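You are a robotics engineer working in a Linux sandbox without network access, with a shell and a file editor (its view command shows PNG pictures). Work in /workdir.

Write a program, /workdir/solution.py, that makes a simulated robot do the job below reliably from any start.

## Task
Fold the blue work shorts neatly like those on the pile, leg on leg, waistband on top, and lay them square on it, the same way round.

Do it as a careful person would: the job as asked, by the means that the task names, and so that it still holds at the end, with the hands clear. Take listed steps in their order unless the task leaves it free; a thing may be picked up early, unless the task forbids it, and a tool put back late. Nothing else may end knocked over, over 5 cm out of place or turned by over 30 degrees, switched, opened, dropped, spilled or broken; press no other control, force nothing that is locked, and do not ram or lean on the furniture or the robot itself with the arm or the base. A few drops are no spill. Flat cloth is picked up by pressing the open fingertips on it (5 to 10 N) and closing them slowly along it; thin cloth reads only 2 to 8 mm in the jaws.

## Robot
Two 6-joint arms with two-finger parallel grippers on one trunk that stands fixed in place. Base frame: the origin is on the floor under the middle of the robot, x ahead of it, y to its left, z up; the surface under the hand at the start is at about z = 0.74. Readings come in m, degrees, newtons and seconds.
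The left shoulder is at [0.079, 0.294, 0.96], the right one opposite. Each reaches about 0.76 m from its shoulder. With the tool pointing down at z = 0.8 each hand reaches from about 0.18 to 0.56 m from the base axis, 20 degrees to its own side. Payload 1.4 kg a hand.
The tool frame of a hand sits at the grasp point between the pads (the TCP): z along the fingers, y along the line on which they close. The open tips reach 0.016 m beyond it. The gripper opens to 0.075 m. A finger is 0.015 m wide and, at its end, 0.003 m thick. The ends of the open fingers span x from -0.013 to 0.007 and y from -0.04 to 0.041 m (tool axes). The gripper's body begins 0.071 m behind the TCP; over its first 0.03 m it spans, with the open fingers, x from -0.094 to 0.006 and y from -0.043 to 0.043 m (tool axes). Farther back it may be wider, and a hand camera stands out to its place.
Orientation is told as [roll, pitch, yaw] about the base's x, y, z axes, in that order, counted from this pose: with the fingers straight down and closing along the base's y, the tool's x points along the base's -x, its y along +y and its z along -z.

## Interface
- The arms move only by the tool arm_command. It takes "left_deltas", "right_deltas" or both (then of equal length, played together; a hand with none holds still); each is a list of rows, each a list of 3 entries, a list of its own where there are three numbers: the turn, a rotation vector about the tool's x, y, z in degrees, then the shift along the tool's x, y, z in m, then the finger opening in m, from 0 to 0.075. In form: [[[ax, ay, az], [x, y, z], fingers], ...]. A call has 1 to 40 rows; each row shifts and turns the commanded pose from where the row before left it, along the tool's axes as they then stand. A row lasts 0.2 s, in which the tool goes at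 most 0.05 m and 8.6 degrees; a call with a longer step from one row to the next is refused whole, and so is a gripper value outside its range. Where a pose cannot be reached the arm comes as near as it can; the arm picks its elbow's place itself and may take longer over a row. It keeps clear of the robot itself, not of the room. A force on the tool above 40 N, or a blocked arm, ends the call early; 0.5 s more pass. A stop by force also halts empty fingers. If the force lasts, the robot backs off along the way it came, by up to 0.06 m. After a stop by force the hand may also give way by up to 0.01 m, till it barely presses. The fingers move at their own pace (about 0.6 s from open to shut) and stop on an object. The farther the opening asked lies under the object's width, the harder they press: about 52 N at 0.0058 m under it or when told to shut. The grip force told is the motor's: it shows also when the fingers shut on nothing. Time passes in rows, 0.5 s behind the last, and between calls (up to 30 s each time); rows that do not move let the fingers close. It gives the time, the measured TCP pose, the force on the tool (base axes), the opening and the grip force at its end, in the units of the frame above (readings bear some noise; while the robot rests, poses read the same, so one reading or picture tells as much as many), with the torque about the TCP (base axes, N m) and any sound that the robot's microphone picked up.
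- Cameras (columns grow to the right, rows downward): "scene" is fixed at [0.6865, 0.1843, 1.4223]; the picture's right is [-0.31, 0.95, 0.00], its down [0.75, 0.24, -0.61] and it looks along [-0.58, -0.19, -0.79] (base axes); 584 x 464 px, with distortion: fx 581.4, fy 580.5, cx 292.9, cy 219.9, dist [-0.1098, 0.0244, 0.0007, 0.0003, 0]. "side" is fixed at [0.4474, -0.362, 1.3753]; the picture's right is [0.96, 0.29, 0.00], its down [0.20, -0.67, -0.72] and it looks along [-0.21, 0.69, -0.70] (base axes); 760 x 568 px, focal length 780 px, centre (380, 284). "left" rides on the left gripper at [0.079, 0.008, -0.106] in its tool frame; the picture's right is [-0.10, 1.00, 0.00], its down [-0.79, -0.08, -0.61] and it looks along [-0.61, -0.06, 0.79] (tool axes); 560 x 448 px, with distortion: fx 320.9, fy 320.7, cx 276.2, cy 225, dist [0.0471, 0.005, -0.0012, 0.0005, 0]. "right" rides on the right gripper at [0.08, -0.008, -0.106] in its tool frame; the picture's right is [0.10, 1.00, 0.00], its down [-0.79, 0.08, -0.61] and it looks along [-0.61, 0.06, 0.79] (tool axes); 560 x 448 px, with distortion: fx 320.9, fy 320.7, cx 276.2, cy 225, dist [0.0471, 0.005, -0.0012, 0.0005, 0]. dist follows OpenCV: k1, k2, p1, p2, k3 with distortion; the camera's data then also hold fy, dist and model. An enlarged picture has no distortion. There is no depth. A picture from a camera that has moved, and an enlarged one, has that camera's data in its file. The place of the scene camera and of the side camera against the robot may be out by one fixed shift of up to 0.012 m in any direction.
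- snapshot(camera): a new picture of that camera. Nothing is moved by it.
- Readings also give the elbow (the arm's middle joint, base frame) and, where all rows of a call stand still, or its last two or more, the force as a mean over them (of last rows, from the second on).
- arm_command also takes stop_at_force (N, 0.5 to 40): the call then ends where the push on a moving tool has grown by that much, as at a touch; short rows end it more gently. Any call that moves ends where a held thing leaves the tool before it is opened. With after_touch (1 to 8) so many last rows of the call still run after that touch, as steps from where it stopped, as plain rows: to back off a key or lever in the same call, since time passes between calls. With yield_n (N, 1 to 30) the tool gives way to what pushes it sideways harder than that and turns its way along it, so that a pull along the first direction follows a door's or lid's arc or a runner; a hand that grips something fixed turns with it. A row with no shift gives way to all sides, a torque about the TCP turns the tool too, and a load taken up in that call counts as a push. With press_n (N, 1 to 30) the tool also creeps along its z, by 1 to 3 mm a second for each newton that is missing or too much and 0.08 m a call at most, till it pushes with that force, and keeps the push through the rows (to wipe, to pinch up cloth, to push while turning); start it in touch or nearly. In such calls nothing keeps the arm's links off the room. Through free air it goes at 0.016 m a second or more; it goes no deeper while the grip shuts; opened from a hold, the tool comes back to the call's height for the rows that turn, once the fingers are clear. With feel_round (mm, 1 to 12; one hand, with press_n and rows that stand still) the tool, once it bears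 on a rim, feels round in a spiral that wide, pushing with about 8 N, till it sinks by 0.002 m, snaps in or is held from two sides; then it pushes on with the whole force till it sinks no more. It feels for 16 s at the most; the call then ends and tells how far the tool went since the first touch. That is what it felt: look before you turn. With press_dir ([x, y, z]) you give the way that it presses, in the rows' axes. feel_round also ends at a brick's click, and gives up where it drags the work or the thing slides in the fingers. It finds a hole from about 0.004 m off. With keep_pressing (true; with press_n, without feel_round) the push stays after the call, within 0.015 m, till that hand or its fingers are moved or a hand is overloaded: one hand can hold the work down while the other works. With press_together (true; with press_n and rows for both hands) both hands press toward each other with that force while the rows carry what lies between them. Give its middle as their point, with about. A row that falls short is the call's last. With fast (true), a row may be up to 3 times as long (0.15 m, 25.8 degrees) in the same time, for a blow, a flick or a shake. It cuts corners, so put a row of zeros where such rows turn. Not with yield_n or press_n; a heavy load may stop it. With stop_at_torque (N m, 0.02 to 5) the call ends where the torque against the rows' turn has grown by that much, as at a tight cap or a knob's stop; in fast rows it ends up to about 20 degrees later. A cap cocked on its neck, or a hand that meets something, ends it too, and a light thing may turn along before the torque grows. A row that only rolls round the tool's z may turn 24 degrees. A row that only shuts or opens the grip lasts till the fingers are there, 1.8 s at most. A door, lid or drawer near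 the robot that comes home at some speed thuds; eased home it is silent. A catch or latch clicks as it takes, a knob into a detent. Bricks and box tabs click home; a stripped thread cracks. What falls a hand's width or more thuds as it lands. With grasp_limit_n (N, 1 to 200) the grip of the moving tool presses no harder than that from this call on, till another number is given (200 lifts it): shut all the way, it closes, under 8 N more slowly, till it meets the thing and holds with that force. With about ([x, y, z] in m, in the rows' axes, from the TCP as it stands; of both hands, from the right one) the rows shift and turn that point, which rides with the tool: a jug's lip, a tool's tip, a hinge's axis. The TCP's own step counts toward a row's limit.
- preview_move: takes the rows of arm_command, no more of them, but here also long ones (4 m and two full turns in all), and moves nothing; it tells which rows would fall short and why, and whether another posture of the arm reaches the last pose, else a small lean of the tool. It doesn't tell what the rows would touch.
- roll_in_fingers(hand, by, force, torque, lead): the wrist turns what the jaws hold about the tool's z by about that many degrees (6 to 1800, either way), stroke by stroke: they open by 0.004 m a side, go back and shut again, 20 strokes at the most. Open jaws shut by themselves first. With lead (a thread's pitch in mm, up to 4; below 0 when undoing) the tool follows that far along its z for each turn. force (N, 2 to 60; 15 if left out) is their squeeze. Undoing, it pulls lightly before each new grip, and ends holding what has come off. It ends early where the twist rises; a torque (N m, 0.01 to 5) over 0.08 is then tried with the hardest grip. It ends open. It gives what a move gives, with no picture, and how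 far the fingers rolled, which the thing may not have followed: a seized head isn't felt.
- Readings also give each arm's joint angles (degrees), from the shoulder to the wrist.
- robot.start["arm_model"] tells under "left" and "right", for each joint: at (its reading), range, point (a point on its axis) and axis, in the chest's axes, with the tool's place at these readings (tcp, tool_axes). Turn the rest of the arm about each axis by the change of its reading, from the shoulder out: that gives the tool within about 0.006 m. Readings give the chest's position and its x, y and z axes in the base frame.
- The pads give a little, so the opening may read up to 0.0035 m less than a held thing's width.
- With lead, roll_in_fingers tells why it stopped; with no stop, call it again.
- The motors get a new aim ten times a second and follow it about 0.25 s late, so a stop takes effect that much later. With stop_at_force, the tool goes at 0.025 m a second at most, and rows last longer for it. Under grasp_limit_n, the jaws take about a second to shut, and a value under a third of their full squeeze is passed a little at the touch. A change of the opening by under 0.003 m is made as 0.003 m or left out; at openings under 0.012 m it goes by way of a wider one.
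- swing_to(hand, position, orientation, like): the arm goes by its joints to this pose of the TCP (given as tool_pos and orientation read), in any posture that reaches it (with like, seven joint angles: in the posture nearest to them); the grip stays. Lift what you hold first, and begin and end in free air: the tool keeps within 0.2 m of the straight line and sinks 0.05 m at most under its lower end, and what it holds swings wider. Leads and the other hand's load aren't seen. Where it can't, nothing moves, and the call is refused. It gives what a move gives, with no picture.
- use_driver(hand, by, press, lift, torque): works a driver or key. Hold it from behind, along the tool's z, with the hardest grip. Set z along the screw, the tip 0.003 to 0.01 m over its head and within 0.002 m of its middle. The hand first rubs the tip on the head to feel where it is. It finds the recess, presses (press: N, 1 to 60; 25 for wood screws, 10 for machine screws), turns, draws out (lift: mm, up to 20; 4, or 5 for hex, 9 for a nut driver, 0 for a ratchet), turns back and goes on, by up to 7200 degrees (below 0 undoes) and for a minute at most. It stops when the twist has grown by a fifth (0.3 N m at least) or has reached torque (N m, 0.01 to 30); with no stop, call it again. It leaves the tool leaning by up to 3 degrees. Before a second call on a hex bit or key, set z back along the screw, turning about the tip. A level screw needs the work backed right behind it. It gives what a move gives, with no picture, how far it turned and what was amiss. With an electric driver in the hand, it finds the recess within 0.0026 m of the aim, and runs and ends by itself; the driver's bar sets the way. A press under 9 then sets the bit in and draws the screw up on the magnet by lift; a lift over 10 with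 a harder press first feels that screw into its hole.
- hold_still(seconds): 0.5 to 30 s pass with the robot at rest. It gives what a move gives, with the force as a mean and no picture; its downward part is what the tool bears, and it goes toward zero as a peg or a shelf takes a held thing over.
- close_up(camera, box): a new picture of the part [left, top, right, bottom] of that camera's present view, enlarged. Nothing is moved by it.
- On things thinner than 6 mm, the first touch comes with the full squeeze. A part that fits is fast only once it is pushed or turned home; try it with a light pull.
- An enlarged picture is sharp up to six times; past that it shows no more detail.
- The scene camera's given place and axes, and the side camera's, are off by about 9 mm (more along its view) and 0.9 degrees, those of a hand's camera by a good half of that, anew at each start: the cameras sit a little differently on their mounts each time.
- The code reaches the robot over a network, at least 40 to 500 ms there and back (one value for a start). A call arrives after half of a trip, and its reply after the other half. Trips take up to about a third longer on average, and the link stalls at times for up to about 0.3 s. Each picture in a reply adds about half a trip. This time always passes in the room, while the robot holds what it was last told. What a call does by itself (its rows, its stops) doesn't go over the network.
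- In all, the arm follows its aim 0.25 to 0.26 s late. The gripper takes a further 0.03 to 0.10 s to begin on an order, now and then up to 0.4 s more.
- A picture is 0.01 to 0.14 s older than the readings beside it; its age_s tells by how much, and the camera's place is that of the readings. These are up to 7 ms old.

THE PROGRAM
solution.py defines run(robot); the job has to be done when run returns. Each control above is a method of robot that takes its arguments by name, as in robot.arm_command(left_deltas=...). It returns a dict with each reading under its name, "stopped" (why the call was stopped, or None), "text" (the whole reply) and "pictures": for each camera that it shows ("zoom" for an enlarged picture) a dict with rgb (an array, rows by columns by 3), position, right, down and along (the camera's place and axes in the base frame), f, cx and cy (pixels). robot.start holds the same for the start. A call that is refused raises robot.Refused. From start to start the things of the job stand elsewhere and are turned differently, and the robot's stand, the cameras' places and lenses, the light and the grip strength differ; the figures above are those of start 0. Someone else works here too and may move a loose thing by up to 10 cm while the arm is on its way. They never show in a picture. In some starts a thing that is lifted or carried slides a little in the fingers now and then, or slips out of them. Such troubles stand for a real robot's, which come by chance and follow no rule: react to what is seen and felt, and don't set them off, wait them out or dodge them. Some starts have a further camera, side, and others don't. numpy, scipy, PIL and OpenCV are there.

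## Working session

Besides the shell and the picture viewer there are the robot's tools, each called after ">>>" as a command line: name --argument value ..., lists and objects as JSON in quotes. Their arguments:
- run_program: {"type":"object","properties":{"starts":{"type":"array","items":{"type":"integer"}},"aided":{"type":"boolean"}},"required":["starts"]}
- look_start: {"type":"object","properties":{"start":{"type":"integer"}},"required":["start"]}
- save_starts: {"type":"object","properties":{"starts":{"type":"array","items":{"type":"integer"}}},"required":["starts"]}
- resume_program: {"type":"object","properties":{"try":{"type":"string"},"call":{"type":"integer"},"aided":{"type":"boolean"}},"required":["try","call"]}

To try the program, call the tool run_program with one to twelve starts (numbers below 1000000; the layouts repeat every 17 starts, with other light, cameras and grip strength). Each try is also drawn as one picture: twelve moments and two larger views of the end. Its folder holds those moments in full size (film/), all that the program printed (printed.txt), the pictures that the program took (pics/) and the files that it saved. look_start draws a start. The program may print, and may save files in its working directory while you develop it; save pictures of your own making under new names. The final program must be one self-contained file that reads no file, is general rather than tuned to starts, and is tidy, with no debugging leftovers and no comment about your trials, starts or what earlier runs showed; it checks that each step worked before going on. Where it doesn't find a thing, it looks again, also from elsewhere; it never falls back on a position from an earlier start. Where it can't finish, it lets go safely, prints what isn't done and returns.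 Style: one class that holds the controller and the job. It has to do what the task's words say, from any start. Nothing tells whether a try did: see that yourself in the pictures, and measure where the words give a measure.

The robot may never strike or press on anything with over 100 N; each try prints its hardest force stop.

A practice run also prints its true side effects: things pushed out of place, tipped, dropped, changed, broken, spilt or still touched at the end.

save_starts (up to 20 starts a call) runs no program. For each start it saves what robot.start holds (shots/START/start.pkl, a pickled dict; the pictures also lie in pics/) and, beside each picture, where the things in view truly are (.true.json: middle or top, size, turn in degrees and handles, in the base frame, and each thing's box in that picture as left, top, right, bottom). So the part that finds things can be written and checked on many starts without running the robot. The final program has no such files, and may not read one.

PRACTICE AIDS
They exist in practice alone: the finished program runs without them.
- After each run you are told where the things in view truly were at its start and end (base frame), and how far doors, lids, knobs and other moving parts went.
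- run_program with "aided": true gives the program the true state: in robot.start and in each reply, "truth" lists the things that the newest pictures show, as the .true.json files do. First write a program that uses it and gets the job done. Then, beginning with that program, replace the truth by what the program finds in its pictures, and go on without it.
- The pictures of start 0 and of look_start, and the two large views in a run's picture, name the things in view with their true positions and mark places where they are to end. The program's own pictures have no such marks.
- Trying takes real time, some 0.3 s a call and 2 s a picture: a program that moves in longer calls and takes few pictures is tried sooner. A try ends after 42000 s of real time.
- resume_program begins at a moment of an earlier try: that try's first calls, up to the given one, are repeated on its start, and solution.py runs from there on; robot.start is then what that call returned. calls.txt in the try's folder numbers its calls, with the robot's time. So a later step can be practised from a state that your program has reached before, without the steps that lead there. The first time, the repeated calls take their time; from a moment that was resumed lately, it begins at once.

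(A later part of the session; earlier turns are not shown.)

>>> run_program --starts '[206,207,232,219,220,230,208,225,242,217,234,251]' --aided true

```text
start 206: the program ran to its end; ended at 200 s after 135 calls; force stops 0; side effects: none; picture: runs/024_start206/film.png
truly, at the start (base frame, m): blue work shorts middle [0.433, -0.01, 0.743], its own corners (two of the hem, then the upper outer ends) [[0.195, 0.307, 0.746], [0.195, -0.327, 0.746], [0.675, -0.208, 0.747], [0.674, 0.185, 0.751]], the middle of its top edge [0.675, -0.01, 0.742], 100% lying open; folded blue shorts middle [0.365, -0.507, 0.764], turned -89.0 degrees; folded blue shorts middle [0.37, -0.5, 0.748], turned -92.0 degrees
truly, at the end (base frame, m): blue work shorts middle [0.342, -0.492, 0.784], its own corners (two of the hem, then the upper outer ends) [[0.378, -0.674, 0.774], [0.426, -0.658, 0.775], [0.459, -0.552, 0.774], [0.498, -0.544, 0.792]], the middle of its top edge [0.502, -0.363, 0.782], 31% lying open; folded blue shorts middle [0.365, -0.507, 0.764], turned -89.0 degrees; folded blue shorts middle [0.37, -0.5, 0.748], turned -92.0 degrees; yellow duster middle [0.342, 0.458, 0.756], its own corners [[0.371, 0.43, 0.743], [0.343, 0.324, 0.741], [0.268, 0.476, 0.766], [0.403, 0.557, 0.741]], 28% lying open; red sealant bottle middle [0.203, 0.644, 0.775], turned 22.0 degrees
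{} t=200 hems [ 149 -326] [ 197 -311] waist [ 232 -205] [ 271 -198] neck [278 -17] box [ 22 -11] [  23 -306] [ 197 -311] [278 -17] top 0.814

start 207: the program ran to its end; ended at 217 s after 140 calls; force stops 0; side effects: none; picture: runs/024_start207/film.png
truly, at the start (base frame, m): blue work shorts middle [0.433, -0.01, 0.743], its own corners (two of the hem, then the upper outer ends) [[0.195, 0.307, 0.746], [0.195, -0.327, 0.746], [0.675, -0.208, 0.747], [0.674, 0.185, 0.751]], the middle of its top edge [0.675, -0.01, 0.742], 100% lying open; folded blue shorts middle [0.329, -0.509, 0.764], turned -86.0 degrees; folded blue shorts middle [0.334, -0.503, 0.748], turned -89.0 degrees; yellow duster middle [0.342, 0.458, 0.756], its own corners [[0.371, 0.43, 0.743], [0.343, 0.324, 0.741], [0.268, 0.476, 0.766], [0.403, 0.557, 0.741]], 28% lying open
truly, at the end (base frame, m): blue work shorts middle [0.304, -0.486, 0.781], its own corners (two of the hem, then the upper outer ends) [[0.359, -0.666, 0.773], [0.381, -0.665, 0.777], [0.449, -0.526, 0.775], [0.453, -0.53, 0.8]], the middle of its top edge [0.446, -0.342, 0.787], 31% lying open; folded blue shorts middle [0.329, -0.509, 0.764], turned -86.0 degrees; folded blue shorts middle [0.334, -0.503, 0.748], turned -89.0 degrees; yellow duster middle [0.342, 0.458, 0.756], its own corners [[0.371, 0.43, 0.743], [0.343, 0.324, 0.741], [0.268, 0.476, 0.766], [0.403, 0.557, 0.741]], 28% lying open
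{'RELEASE': 0.022} t=216 hems [ 158 -317] [ 180 -318] waist [ 258 -184] [ 261 -188] neck [267   0] box [30  2] [   2 -284] [ 180 -318] [267   0] top 0.808

start 232: the program ran to its end; ended at 290 s after 154 calls; force stops 0; side effects: none; picture: runs/024_start232/film.png
truly, at the start (base frame, m): blue work shorts middle [0.433, -0.01, 0.743], its own corners (two of the hem, then the upper outer ends) [[0.195, 0.307, 0.746], [0.195, -0.327, 0.746], [0.675, -0.208, 0.747], [0.674, 0.185, 0.751]], the middle of its top edge [0.675, -0.01, 0.742], 100% lying open; folded blue shorts middle [0.394, -0.508, 0.764], turned -94.0 degrees; folded blue shorts middle [0.4, -0.502, 0.748], turned -97.0 degrees; yellow duster middle [0.342, 0.458, 0.756], its own corners [[0.371, 0.43, 0.743], [0.343, 0.324, 0.741], [0.268, 0.476, 0.766], [0.403, 0.557, 0.741]], 28% lying open
truly, at the end (base frame, m): blue work shorts middle [0.377, -0.486, 0.781], its own corners (two of the hem, then the upper outer ends) [[0.382, -0.634, 0.773], [0.434, -0.672, 0.773], [0.544, -0.522, 0.773], [0.527, -0.551, 0.782]], the middle of its top edge [0.534, -0.358, 0.795], 33% lying open; folded blue shorts middle [0.394, -0.508, 0.764], turned -94.0 degrees; folded blue shorts middle [0.4, -0.502, 0.748], turned -97.0 degrees; yellow duster middle [0.342, 0.458, 0.756], its own corners [[0.371, 0.43, 0.743], [0.343, 0.324, 0.741], [0.268, 0.476, 0.766], [0.403, 0.557, 0.741]], 28% lying open; red sealant bottle middle [0.203, 0.644, 0.775], turned 22.0 degrees
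{'RELEASE': 0.022, 'SPEED': 0.014} t=290 hems [ 136 -285] [ 190 -319] waist [ 290 -162] [ 275 -192] neck [268   1] box [  -3 -292] [ 190 -319] [268  12] [13 -4] top 0.805

start 219: the program ran to its end; ended at 186 s after 137 calls; force stops 0; side effects: none; picture: runs/024_start219/film.png
truly, at the start (base frame, m): blue work shorts middle [0.433, -0.01, 0.743], its own corners (two of the hem, then the upper outer ends) [[0.195, 0.307, 0.746], [0.195, -0.327, 0.746], [0.675, -0.208, 0.747], [0.674, 0.185, 0.751]], the middle of its top edge [0.675, -0.01, 0.742], 100% lying open; yellow duster middle [0.342, 0.458, 0.756], its own corners [[0.371, 0.43, 0.743], [0.343, 0.324, 0.741], [0.268, 0.476, 0.766], [0.403, 0.557, 0.741]], 28% lying open; folded blue shorts middle [0.33, -0.514, 0.764], turned -93.0 degrees; folded blue shorts middle [0.336, -0.509, 0.748], turned -96.0 degrees
truly, at the end (base frame, m): blue work shorts middle [0.303, -0.498, 0.781], its own corners (two of the hem, then the upper outer ends) [[0.329, -0.684, 0.771], [0.357, -0.685, 0.777], [0.449, -0.555, 0.774], [0.453, -0.561, 0.799]], the middle of its top edge [0.462, -0.371, 0.787], 32% lying open; folded blue shorts middle [0.33, -0.514, 0.764], turned -93.0 degrees; folded blue shorts middle [0.336, -0.509, 0.748], turned -96.0 degrees; yellow duster middle [0.342, 0.458, 0.756], its own corners [[0.371, 0.43, 0.743], [0.343, 0.324, 0.741], [0.268, 0.476, 0.766], [0.403, 0.557, 0.741]], 28% lying open; red sealant bottle middle [0.203, 0.644, 0.775], turned 22.0 degrees
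{'RELEASE': 0.022} t=186 hems [ 147 -328] [ 175 -328] waist [ 260 -193] [ 264 -199] neck [263  -9] box [   1 -298] [ 175 -328] [263  -9] [23 -4] top 0.811

start 220: the program ran to its end; ended at 200 s after 137 calls; force stops 0; side effects: none; picture: runs/024_start220/film.png
truly, at the start (base frame, m): blue work shorts middle [0.433, -0.01, 0.743], its own corners (two of the hem, then the upper outer ends) [[0.195, 0.307, 0.746], [0.195, -0.327, 0.746], [0.675, -0.208, 0.747], [0.674, 0.185, 0.751]], the middle of its top edge [0.675, -0.01, 0.742], 100% lying open; yellow duster middle [0.342, 0.458, 0.756], its own corners [[0.371, 0.43, 0.743], [0.343, 0.324, 0.741], [0.268, 0.476, 0.766], [0.403, 0.557, 0.741]], 28% lying open; folded blue shorts middle [0.345, -0.505, 0.764], turned -88.0 degrees; folded blue shorts middle [0.35, -0.498, 0.748], turned -91.0 degrees
truly, at the end (base frame, m): blue work shorts middle [0.315, -0.488, 0.781], its own corners (two of the hem, then the upper outer ends) [[0.357, -0.674, 0.765], [0.379, -0.675, 0.776], [0.47, -0.529, 0.775], [0.47, -0.541, 0.797]], the middle of its top edge [0.468, -0.35, 0.794], 32% lying open; folded blue shorts middle [0.345, -0.505, 0.764], turned -88.0 degrees; folded blue shorts middle [0.35, -0.498, 0.748], turned -91.0 degrees; red sealant bottle middle [0.203, 0.644, 0.775], turned 22.0 degrees
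{'RELEASE': 0.022, 'SPEED': 0.014} t=200 hems [ 145 -328] [ 167 -330] waist [ 263 -187] [ 263 -199] neck [267  -8] box [16 -3] [ -13 -291] [ 167 -330] [266  -4] top 0.808

start 230: the program ran to its end; ended at 249 s after 148 calls; force stops 0; side effects: none; picture: runs/024_start230/film.png
truly, at the start (base frame, m): blue work shorts middle [0.483, 0.09, 0.743], its own corners (two of the hem, then the upper outer ends) [[0.245, 0.407, 0.746], [0.245, -0.227, 0.746], [0.725, -0.108, 0.747], [0.724, 0.285, 0.751]], the middle of its top edge [0.725, 0.09, 0.742], 100% lying open; yellow duster middle [0.392, 0.558, 0.756], its own corners [[0.421, 0.53, 0.743], [0.393, 0.424, 0.741], [0.318, 0.576, 0.766], [0.453, 0.657, 0.741]], 28% lying open; folded blue shorts middle [0.404, -0.414, 0.764], turned -85.0 degrees; folded blue shorts middle [0.409, -0.408, 0.748], turned -88.0 degrees
truly, at the end (base frame, m): blue work shorts middle [0.391, -0.399, 0.782], its own corners (two of the hem, then the upper outer ends) [[0.453, -0.575, 0.768], [0.494, -0.564, 0.769], [0.547, -0.437, 0.777], [0.54, -0.418, 0.803]], the middle of its top edge [0.515, -0.244, 0.777], 32% lying open; folded blue shorts middle [0.404, -0.414, 0.764], turned -85.0 degrees; folded blue shorts middle [0.409, -0.408, 0.748], turned -88.0 degrees; yellow duster middle [0.392, 0.558, 0.756], its own corners [[0.421, 0.53, 0.743], [0.393, 0.424, 0.741], [0.318, 0.576, 0.766], [0.453, 0.657, 0.741]], 28% lying open
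{'RELEASE': 0.022, 'SPEED': 0.014} t=249 hems [ 174 -323] [ 216 -316] waist [ 279 -194] [ 274 -174] neck [264   1] box [ 24 -10] [  14 -295] [ 216 -316] [266   2] top 0.808

start 208: the program ran to its end; ended at 227 s after 146 calls; force stops 0; side effects: none; picture: runs/024_start208/film.png
truly, at the start (base frame, m): blue work shorts middle [0.433, -0.11, 0.743], its own corners (two of the hem, then the upper outer ends) [[0.195, 0.207, 0.746], [0.195, -0.427, 0.746], [0.675, -0.308, 0.747], [0.674, 0.085, 0.751]], the middle of its top edge [0.675, -0.11, 0.742], 100% lying open; yellow duster middle [0.342, 0.358, 0.756], its own corners [[0.371, 0.33, 0.743], [0.343, 0.224, 0.741], [0.268, 0.376, 0.766], [0.403, 0.457, 0.741]], 28% lying open
truly, at the end (base frame, m): blue work shorts middle [0.398, -0.603, 0.782], its own corners (two of the hem, then the upper outer ends) [[0.425, -0.711, 0.773], [0.46, -0.751, 0.773], [0.54, -0.681, 0.775], [0.531, -0.666, 0.795]], the middle of its top edge [0.548, -0.486, 0.781], 30% lying open; folded blue shorts middle [0.406, -0.617, 0.764], turned -92.0 degrees; folded blue shorts middle [0.411, -0.611, 0.748], turned -94.0 degrees; yellow duster middle [0.342, 0.358, 0.756], its own corners [[0.371, 0.33, 0.743], [0.343, 0.224, 0.741], [0.268, 0.376, 0.766], [0.403, 0.457, 0.741]], 28% lying open; red sealant bottle middle [0.203, 0.544, 0.775], turned 22.0 degrees; black caddy middle [0.385, 0.66, 0.753], turned 0.0 degrees; purple threadlocker bottle middle [0.203, 0.602, 0.775], turned 22.0 degrees; yellow oil bottle middle [0.203, 0.66, 0.779], turned 22.0 degrees
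{'X': 'leg'} t=227 hems [ 161 -252] [ 198 -291] waist [ 275 -218] [ 266 -203] neck [276 -23] box [   9 -282] [ 208 -302] [276 -23] [ 18 -10] top 0.804

start 225: the program ran to its end; ended at 220 s after 146 calls; force stops 0; side effects: none; picture: runs/024_start225/film.png
truly, at the start (base frame, m): blue work shorts middle [0.433, -0.11, 0.743], its own corners (two of the hem, then the upper outer ends) [[0.195, 0.207, 0.746], [0.195, -0.427, 0.746], [0.675, -0.308, 0.747], [0.674, 0.085, 0.751]], the middle of its top edge [0.675, -0.11, 0.742], 100% lying open; yellow duster middle [0.342, 0.358, 0.756], its own corners [[0.371, 0.33, 0.743], [0.343, 0.224, 0.741], [0.268, 0.376, 0.766], [0.403, 0.457, 0.741]], 28% lying open; folded blue shorts middle [0.406, -0.617, 0.764], turned -92.0 degrees; folded blue shorts middle [0.411, -0.611, 0.748], turned -94.0 degrees
truly, at the end (base frame, m): blue work shorts middle [0.395, -0.609, 0.781], its own corners (two of the hem, then the upper outer ends) [[0.441, -0.753, 0.773], [0.454, -0.783, 0.765], [0.55, -0.667, 0.773], [0.524, -0.678, 0.795]], the middle of its top edge [0.545, -0.489, 0.795], 31% lying open; folded blue shorts middle [0.406, -0.617, 0.764], turned -92.0 degrees; yellow duster middle [0.342, 0.358, 0.756], its own corners [[0.371, 0.33, 0.743], [0.343, 0.224, 0.741], [0.268, 0.376, 0.766], [0.403, 0.457, 0.741]], 28% lying open; folded blue shorts middle [0.411, -0.611, 0.748], turned -94.0 degrees; red sealant bottle middle [0.203, 0.544, 0.775], turned 22.0 degrees; black caddy middle [0.385, 0.66, 0.753], turned 0.0 degrees; purple threadlocker bottle middle [0.203, 0.602, 0.775], turned 22.0 degrees; yellow oil bottle middle [0.203, 0.66, 0.779], turned 22.0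 degrees
{'X': 'leg', 'SPEED': 0.014, 'RELEASE': 0.022} t=220 hems [ 179 -293] [ 193 -323] waist [ 285 -203] [ 259 -215] neck [273 -26] box [  -6 -281] [ 200 -318] [273 -21] [ 21 -11] top 0.799

start 242: the program ran to its end; ended at 255 s after 146 calls; force stops 0; side effects: none; picture: runs/024_start242/film.png
truly, at the start (base frame, m): blue work shorts middle [0.433, -0.11, 0.743], its own corners (two of the hem, then the upper outer ends) [[0.195, 0.207, 0.746], [0.195, -0.427, 0.746], [0.675, -0.308, 0.747], [0.674, 0.085, 0.751]], the middle of its top edge [0.675, -0.11, 0.742], 100% lying open; yellow duster middle [0.342, 0.358, 0.756], its own corners [[0.371, 0.33, 0.743], [0.343, 0.224, 0.741], [0.267, 0.376, 0.766], [0.403, 0.457, 0.741]], 28% lying open; folded blue shorts middle [0.406, -0.617, 0.764], turned -92.0 degrees; folded blue shorts middle [0.412, -0.611, 0.748], turned -94.0 degrees
truly, at the end (base frame, m): blue work shorts middle [0.393, -0.612, 0.781], its own corners (two of the hem, then the upper outer ends) [[0.429, -0.741, 0.773], [0.45, -0.792, 0.763], [0.543, -0.68, 0.773], [0.524, -0.68, 0.794]], the middle of its top edge [0.545, -0.493, 0.79], 31% lying open; folded blue shorts middle [0.406, -0.617, 0.764], turned -92.0 degrees; yellow duster middle [0.342, 0.358, 0.756], its own corners [[0.371, 0.33, 0.743], [0.343, 0.224, 0.741], [0.267, 0.376, 0.766], [0.403, 0.457, 0.741]], 28% lying open; folded blue shorts middle [0.412, -0.611, 0.748], turned -94.0 degrees; red sealant bottle middle [0.203, 0.544, 0.775], turned 22.0 degrees; black caddy middle [0.385, 0.66, 0.753], turned 0.0 degrees; purple threadlocker bottle middle [0.203, 0.602, 0.775], turned 22.0 degrees; yellow oil bottle middle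 [0.203, 0.66, 0.779], turned 22.0 degrees
{'X': 'leg', 'REACH': 0.78, 'RELEASE': 0.022} t=254 hems [ 166 -282] [ 189 -332] waist [ 278 -217] [ 259 -217] neck [274 -30] box [  -6 -282] [ 189 -332] [274 -30] [ 24 -12] top 0.806

start 217: the program ran to its end; ended at 289 s after 155 calls; force stops 0; side effects: none; picture: runs/024_start217/film.png
truly, at the start (base frame, m): blue work shorts middle [0.483, -0.11, 0.743], its own corners (two of the hem, then the upper outer ends) [[0.245, 0.207, 0.746], [0.245, -0.427, 0.746], [0.725, -0.308, 0.747], [0.724, 0.085, 0.751]], the middle of its top edge [0.725, -0.11, 0.742], 100% lying open; yellow duster middle [0.392, 0.358, 0.756], its own corners [[0.421, 0.33, 0.743], [0.393, 0.224, 0.741], [0.318, 0.376, 0.766], [0.453, 0.457, 0.741]], 28% lying open
truly, at the end (base frame, m): blue work shorts middle [0.421, -0.605, 0.781], its own corners (two of the hem, then the upper outer ends) [[0.442, -0.741, 0.773], [0.499, -0.782, 0.759], [0.571, -0.665, 0.773], [0.565, -0.651, 0.798]], the middle of its top edge [0.558, -0.47, 0.779], 31% lying open; yellow duster middle [0.392, 0.358, 0.756], its own corners [[0.421, 0.33, 0.743], [0.393, 0.224, 0.741], [0.318, 0.376, 0.766], [0.453, 0.457, 0.741]], 28% lying open; folded blue shorts middle [0.425, -0.615, 0.764], turned -86.0 degrees; folded blue shorts middle [0.43, -0.609, 0.748], turned -89.0 degrees; red sealant bottle middle [0.253, 0.544, 0.775], turned 22.0 degrees; purple threadlocker bottle middle [0.253, 0.602, 0.775], turned 22.0 degrees; black caddy middle [0.435, 0.66, 0.753], turned 0.0 degrees; yellow oil bottle middle [0.253, 0.66, 0.779], turned 22.0 degrees
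{'X': 'leg', 'RELEASE': 0.022} t=288 hems [ 147 -285] [ 201 -330] waist [ 281 -219] [ 276 -204] neck [282 -23] box [ 30 -13] [   9 -284] [ 201 -330] [282 -23] top 0.805

start 234: the program ran to its end; ended at 246 s after 157 calls; force stops 0; side effects: none; picture: runs/024_start234/film.png
truly, at the start (base frame, m): blue work shorts middle [0.483, -0.11, 0.743], its own corners (two of the hem, then the upper outer ends) [[0.245, 0.207, 0.746], [0.245, -0.427, 0.746], [0.725, -0.308, 0.747], [0.724, 0.085, 0.751]], the middle of its top edge [0.725, -0.11, 0.742], 100% lying open; yellow duster middle [0.392, 0.358, 0.756], its own corners [[0.421, 0.33, 0.743], [0.393, 0.224, 0.741], [0.318, 0.376, 0.766], [0.453, 0.457, 0.741]], 28% lying open; folded blue shorts middle [0.425, -0.615, 0.764], turned -86.0 degrees; folded blue shorts middle [0.43, -0.609, 0.748], turned -89.0 degrees
truly, at the end (base frame, m): blue work shorts middle [0.416, -0.607, 0.781], its own corners (two of the hem, then the upper outer ends) [[0.493, -0.765, 0.772], [0.494, -0.785, 0.752], [0.57, -0.661, 0.774], [0.555, -0.655, 0.797]], the middle of its top edge [0.555, -0.469, 0.788], 31% lying open; yellow duster middle [0.392, 0.358, 0.756], its own corners [[0.421, 0.33, 0.743], [0.393, 0.224, 0.741], [0.318, 0.376, 0.766], [0.453, 0.457, 0.741]], 28% lying open; folded blue shorts middle [0.425, -0.615, 0.764], turned -86.0 degrees; folded blue shorts middle [0.43, -0.609, 0.748], turned -89.0 degrees; black caddy middle [0.435, 0.66, 0.753], turned 0.0 degrees; yellow oil bottle middle [0.253, 0.66, 0.779], turned 22.0 degrees
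{'X': 'leg', 'SPEED': 0.014} t=245 hems [ 196 -313] [ 196 -333] waist [ 280 -215] [ 266 -207] neck [279 -22] box [ 27 -16] [   5 -283] [ 196 -333] [279 -22] top 0.805

start 251: the program ran to its end; ended at 239 s after 157 calls; force stops 0; side effects: none; picture: runs/024_start251/film.png
truly, at the start (base frame, m): blue work shorts middle [0.483, -0.11, 0.743], its own corners (two of the hem, then the upper outer ends) [[0.245, 0.207, 0.746], [0.245, -0.427, 0.746], [0.725, -0.308, 0.747], [0.724, 0.085, 0.751]], the middle of its top edge [0.725, -0.11, 0.742], 100% lying open; yellow duster middle [0.392, 0.358, 0.756], its own corners [[0.421, 0.33, 0.743], [0.393, 0.224, 0.741], [0.318, 0.376, 0.766], [0.453, 0.457, 0.741]], 28% lying open; folded blue shorts middle [0.425, -0.615, 0.764], turned -86.0 degrees; folded blue shorts middle [0.43, -0.609, 0.748], turned -89.0 degrees
truly, at the end (base frame, m): blue work shorts middle [0.415, -0.612, 0.782], its own corners (two of the hem, then the upper outer ends) [[0.464, -0.743, 0.774], [0.493, -0.787, 0.753], [0.568, -0.663, 0.774], [0.554, -0.664, 0.796]], the middle of its top edge [0.551, -0.476, 0.789], 30% lying open; folded blue shorts middle [0.425, -0.615, 0.764], turned -86.0 degrees; yellow duster middle [0.392, 0.358, 0.756], its own corners [[0.421, 0.33, 0.743], [0.393, 0.224, 0.741], [0.318, 0.376, 0.766], [0.453, 0.457, 0.741]], 28% lying open; folded blue shorts middle [0.43, -0.609, 0.748], turned -89.0 degrees; red sealant bottle middle [0.253, 0.544, 0.775], turned 22.0 degrees; purple threadlocker bottle middle [0.253, 0.602, 0.775], turned 22.0 degrees; black caddy middle [0.435, 0.66, 0.753], turned 0.0 degrees; yellow oil bottle middle [0.253, 0.66, 0.779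], turned 22.0 degrees
{'X': 'leg', 'REACH': 0.78, 'SPEED': 0.014, 'RELEASE': 0.022} t=239 hems [ 169 -289] [ 195 -335] waist [ 278 -216] [ 264 -216] neck [274 -29] box [ 32 -13] [   3 -289] [ 195 -335] [274 -30] top 0.811
```

```bash
cd /workdir; for s in 206 207 232 219 220 230 208 225 242 217 234 251; do echo == $s; grep -E "release|after|landing|overhang" runs/024_start$s/log.txt | cut -c1-230; done; python3 dev/top.py p 0.0012 4 024 206,207,232,219,220,230,208,225,242,217,234,251 square_up:right:-1
```

```text
== 206
    release true base [ 0.198  0.02  14.364] corners [ 0.061 -0.246] [ 0.452 -0.144] neck [ 0.48  -0.006] top 0.786
     landing (array([ 0.226, -0.341, -0.3  ]), 18) [ 0.226 -0.341 -0.3  ]
    release hems [ 149 -326] [ 197 -311] waist [ 232 -205] [ 271 -198] neck [277 -18] box [  36 -310] [ 197 -311] [277 -18] [33 -7] top 0.822
    release hems [ 149 -326] [ 197 -311] waist [ 232 -205] [ 271 -199] neck [278 -17] box [ 22 -11] [  35 -310] [ 197 -311] [278 -17] top 0.816
    overhang [ 4.  2. 13. 17.] hems [ 149 -326] [ 197 -311] waist [ 232 -205] [ 271 -198] neck [278 -17] box [ 22 -11] [  23 -306] [ 197 -311] [278 -17] top 0.814
== 207
    release true base [ 0.195  0.02  14.419] corners [ 0.058 -0.248] [ 0.45  -0.147] neck [ 0.478 -0.008] top 0.780
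     landing (array([ 0.178, -0.353,  2.359]), 10) [ 0.178 -0.353  2.359]
    release hems [ 158 -317] [ 180 -317] waist [ 258 -184] [ 260 -185] neck [267   2] box [ 36 -10] [  19 -288] [ 180 -317] [267   2] top 0.821
    release hems [ 158 -317] [ 180 -318] waist [ 258 -184] [ 261 -188] neck [267   0] box [ 18 -10] [  19 -289] [ 180 -318] [267   0] top 0.813
    overhang [ 5. -2. -2.  9.] hems [ 158 -317] [ 180 -318] waist [ 258 -184] [ 261 -188] neck [267   0] box [30  2] [   2 -284] [ 180 -318] [267   0] top 0.808
== 232
    release true base [ 0.197  0.021 15.086] corners [ 0.069 -0.235] [ 0.454 -0.153] neck [ 0.48 -0.01] top 0.786
     landing (array([ 0.269, -0.331, -5.22 ]), 26) [ 0.269 -0.331 -5.22 ]
    release hems [ 137 -285] [ 191 -318] waist [ 290 -160] [ 276 -179] neck [265  15] box [  29 -305] [ 191 -318] [266  21] [26 -2] top 0.819
    release hems [ 136 -285] [ 191 -318] waist [ 289 -160] [ 276 -180] neck [265  14] box [13 -4] [  29 -305] [ 191 -318] [266  21] top 0.816
    overhang [24.  3. 11. 11.] hems [ 136 -285] [ 191 -318] waist [ 289 -160] [ 277 -180] neck [265  15] box [  -1 -291] [ 191 -318] [266  21] [13 -4] top 0.805
    overhang [21.  2. 12. 11.] hems [ 136 -285] [ 191 -318] waist [ 289 -160] [ 277 -181] neck [266  13] box [  -2 -291] [ 191 -318] [266  20] [13 -4] top 0.805
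    overhang [16.  1. 12. 12.] hems [ 136 -285] [ 190 -319] waist [ 290 -162] [ 275 -192] neck [268   1] box [  -3 -292] [ 190 -319] [268  12] [13 -4] top 0.805
== 219
    release true base [ 0.199  0.022 15.142] corners [ 0.068 -0.238] [ 0.451 -0.147] neck [ 0.48  -0.007] top 0.788
     landing (array([ 0.194, -0.338, -4.522]), 16) [ 0.194 -0.338 -4.522]
    release hems [ 147 -327] [ 174 -327] waist [ 260 -193] [ 264 -197] neck [262  -9] box [  12 -298] [ 174 -327] [262  -9] [36  1] top 0.820
    release hems [ 147 -327] [ 174 -328] waist [ 260 -193] [ 264 -199] neck [263  -9] box [  12 -298] [ 174 -328] [263  -9] [25 -3] top 0.813
    overhang [ 3.  1.  9. 10.] hems [ 147 -328] [ 175 -328] waist [ 260 -193] [ 264 -199] neck [263  -9] box [   1 -298] [ 175 -328] [263  -9] [23 -4] top 0.811
== 220
    release true base [ 0.196  0.017 15.243] corners [ 0.067 -0.227] [ 0.455 -0.155] neck [ 0.479 -0.007] top 0.787
     landing (array([ 0.201, -0.341,  0.084]), 14) [ 0.201 -0.341  0.084]
    release hems [ 145 -328] [ 166 -330] waist [ 263 -187] [ 263 -196] neck [266  -7] box [32 -2] [  10 -298] [ 166 -330] [265  -4] top 0.820
    release hems [ 145 -328] [ 166 -330] waist [ 263 -187] [ 263 -198] neck [267  -8] box [17 -2] [   9 -298] [ 166 -330] [266  -4] top 0.814
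    overhang [ 3.  1.  8. 12.] hems [ 145 -328] [ 167 -330] waist [ 263 -187] [ 263 -199] neck [267  -8] box [16 -3] [ -13 -291] [ 167 -330] [266  -4] top 0.808
== 230
    release true base [0.216 0.079 7.343] corners [ 0.056 -0.264] [ 0.448 -0.135] neck [ 0.471 -0.003] top 0.783
     landing (array([ 0.254, -0.26 ,  3.045]), 8) [ 0.254 -0.26   3.045]
    release hems [ 175 -322] [ 214 -316] waist [ 280 -193] [ 273 -173] neck [263   1] box [29 -8] [  26 -299] [ 214 -316] [265   2] top 0.816
    release hems [ 174 -322] [ 214 -316] waist [ 279 -194] [ 273 -174] neck [264   1] box [ 24 -10] [  26 -299] [ 214 -316] [266   2] top 0.809
    overhang [ 6. 21.  9.  7.] hems [ 174 -323] [ 216 -316] waist [ 279 -194] [ 274 -174] neck [264   1] box [ 24 -10] [  14 -295] [ 216 -316] [266   2] top 0.808
== 208
    release true base [ 0.205 -0.024 20.715] corners [ 0.059 -0.248] [ 0.46  -0.142] neck [ 0.48  -0.004] top 0.781
     landing (array([ 0.354, -0.332, -3.22 ]), 36) [ 0.273 -0.446 -3.22 ]
    release hems [ 236 -145] [ 243 -176] waist [334 -81] [336 -56] neck [334 114] box [ 90 109] [  91 -151] [ 259 -187] [333 117] top 0.805
    release hems [ 161 -252] [ 200 -290] waist [ 275 -218] [ 265 -199] neck [276 -21] box [  12 -281] [ 206 -302] [276 -21] [17 -8] top 0.804
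    overhang [ 5. 20. 17. -5.] hems [ 161 -252] [ 200 -289] waist [ 275 -218] [ 265 -199] neck [276 -21] box [   8 -282] [ 207 -301] [276 -21] [17 -8] top 0.804
    after hems [ 161 -252] [ 198 -291] waist [ 275 -218] [ 266 -203] neck [276 -23] box [   9 -282] [ 208 -302] [276 -23] [ 18 -10] top 0.804
== 225
    release true base [ 0.205 -0.019 21.875] corners [ 0.046 -0.25 ] [ 0.453 -0.147] neck [ 0.48  -0.008] top 0.783
     landing (array([ 0.353, -0.334, -3.247]), 38) [ 0.272 -0.449 -3.247]
    release hems [ 215 -186] [ 257 -194] waist [341 -68] [331 -67] neck [333 120] box [ 89 106] [  95 -166] [ 257 -194] [333 120] top 0.809
    release hems [ 175 -284] [ 193 -320] waist [ 286 -199] [ 259 -207] neck [273 -19] box [   1 -280] [ 199 -317] [274 -16] [ 20 -10] top 0.808
    overhang [ 6. 11. 16. -1.] hems [ 175 -284] [ 193 -321] waist [ 286 -199] [ 259 -207] neck [273 -19] box [  -6 -280] [ 200 -316] [274 -16] [ 20 -10] top 0.802
    after hems [ 179 -293] [ 193 -323] waist [ 285 -203] [ 259 -215] neck [273 -26] box [  -6 -281] [ 200 -318] [273 -21] [ 21 -11] top 0.799
== 242
    release true base [ 0.203 -0.023 21.2  ] corners [ 0.049 -0.25 ] [ 0.456 -0.15 ] neck [ 0.48  -0.006] top 0.781
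     landing (array([ 0.347, -0.342, -3.385]), 36) [ 0.272 -0.448 -3.385]
    release hems [ 239 -179] [ 253 -199] waist [337 -81] [331 -69] neck [326 113] box [ 91 105] [  81 -161] [ 253 -199] [326 113] top 0.810
    release hems [ 164 -281] [ 188 -331] waist [ 277 -215] [ 258 -213] neck [275 -26] box [   2 -286] [ 188 -331] [277 -28] [23 -7] top 0.809
    overhang [ 5.  9. 21. -1.] hems [ 166 -282] [ 190 -331] waist [ 278 -213] [ 260 -211] neck [272 -24] box [  -6 -282] [ 190 -331] [273 -26] [ 21 -10] top 0.803
    after hems [ 166 -282] [ 189 -332] waist [ 278 -217] [ 259 -217] neck [274 -30] box [  -6 -282] [ 189 -332] [274 -30] [ 24 -12] top 0.806
== 217
    release true base [ 0.214 -0.038 22.942] corners [ 0.079 -0.226] [ 0.462 -0.142] neck [ 0.479 -0.006] top 0.782
     landing (array([ 0.356, -0.33 ,  2.378]), 32) [ 0.282 -0.461  2.378]
    release hems [ 231 -179] [ 283 -194] waist [346 -81] [357 -52] neck [340 113] box [106 120] [  98 -149] [ 283 -194] [345 118] top 0.807
    release hems [ 148 -284] [ 201 -329] waist [ 281 -216] [ 277 -196] neck [281 -19] box [ 28 -10] [  12 -284] [ 201 -329] [281 -19] top 0.803
    overhang [ 6. 20. 15. -5.] hems [ 147 -285] [ 201 -330] waist [ 281 -217] [ 278 -196] neck [281 -19] box [ 28 -10] [   8 -283] [ 201 -330] [282 -20] top 0.803
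    after hems [ 147 -285] [ 201 -330] waist [ 281 -219] [ 276 -204] neck [282 -23] box [ 30 -13] [   9 -284] [ 201 -330] [282 -23] top 0.805
== 234
    release true base [ 0.214 -0.037 22.942] corners [ 0.073 -0.245] [ 0.457 -0.15 ] neck [ 0.479 -0.005] top 0.782
     landing (array([ 0.349, -0.339,  2.383]), 32) [ 0.28  -0.461  2.383]
    release hems [ 261 -192] [ 271 -212] waist [335 -86] [340 -67] neck [339 109] box [104 115] [ 114 -183] [ 271 -212] [339 111] top 0.808
    release hems [ 196 -313] [ 196 -334] waist [ 281 -214] [ 266 -204] neck [278 -20] box [ 26 -15] [  28 -301] [ 196 -334] [278 -20] top 0.805
    overhang [ 7. 13. 11. -3.] hems [ 196 -313] [ 196 -333] waist [ 281 -214] [ 267 -204] neck [278 -19] box [ 26 -15] [   5 -283] [ 196 -333] [278 -19] top 0.804
    after hems [ 196 -313] [ 196 -333] waist [ 280 -215] [ 266 -207] neck [279 -22] box [ 27 -16] [   5 -283] [ 196 -333] [279 -22] top 0.805
== 251
    release true base [ 0.211 -0.039 22.617] corners [ 0.067 -0.24 ] [ 0.457 -0.147] neck [ 0.479 -0.004] top 0.781
     landing (array([ 0.345, -0.346,  2.566]), 30) [ 0.281 -0.46   2.566]
    release hems [ 240 -200] [ 268 -216] waist [334 -86] [335 -72] neck [327 108] box [ 97 103] [  79 -165] [ 268 -216] [329 109] top 0.808
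    release hems [ 169 -289] [ 195 -337] waist [ 278 -214] [ 264 -208] neck [274 -24] box [ 31 -10] [   4 -289] [ 195 -337] [274 -24] top 0.808
    overhang [ 6. 12. 14. -3.] hems [ 169 -289] [ 195 -337] waist [ 278 -214] [ 264 -208] neck [274 -23] box [ 31 -10] [   3 -288] [ 195 -337] [274 -23] top 0.807
    after hems [ 169 -289] [ 195 -335] waist [ 278 -216] [ 264 -216] neck [274 -29] box [ 32 -13] [   3 -289] [ 195 -335] [274 -30] top 0.811
```

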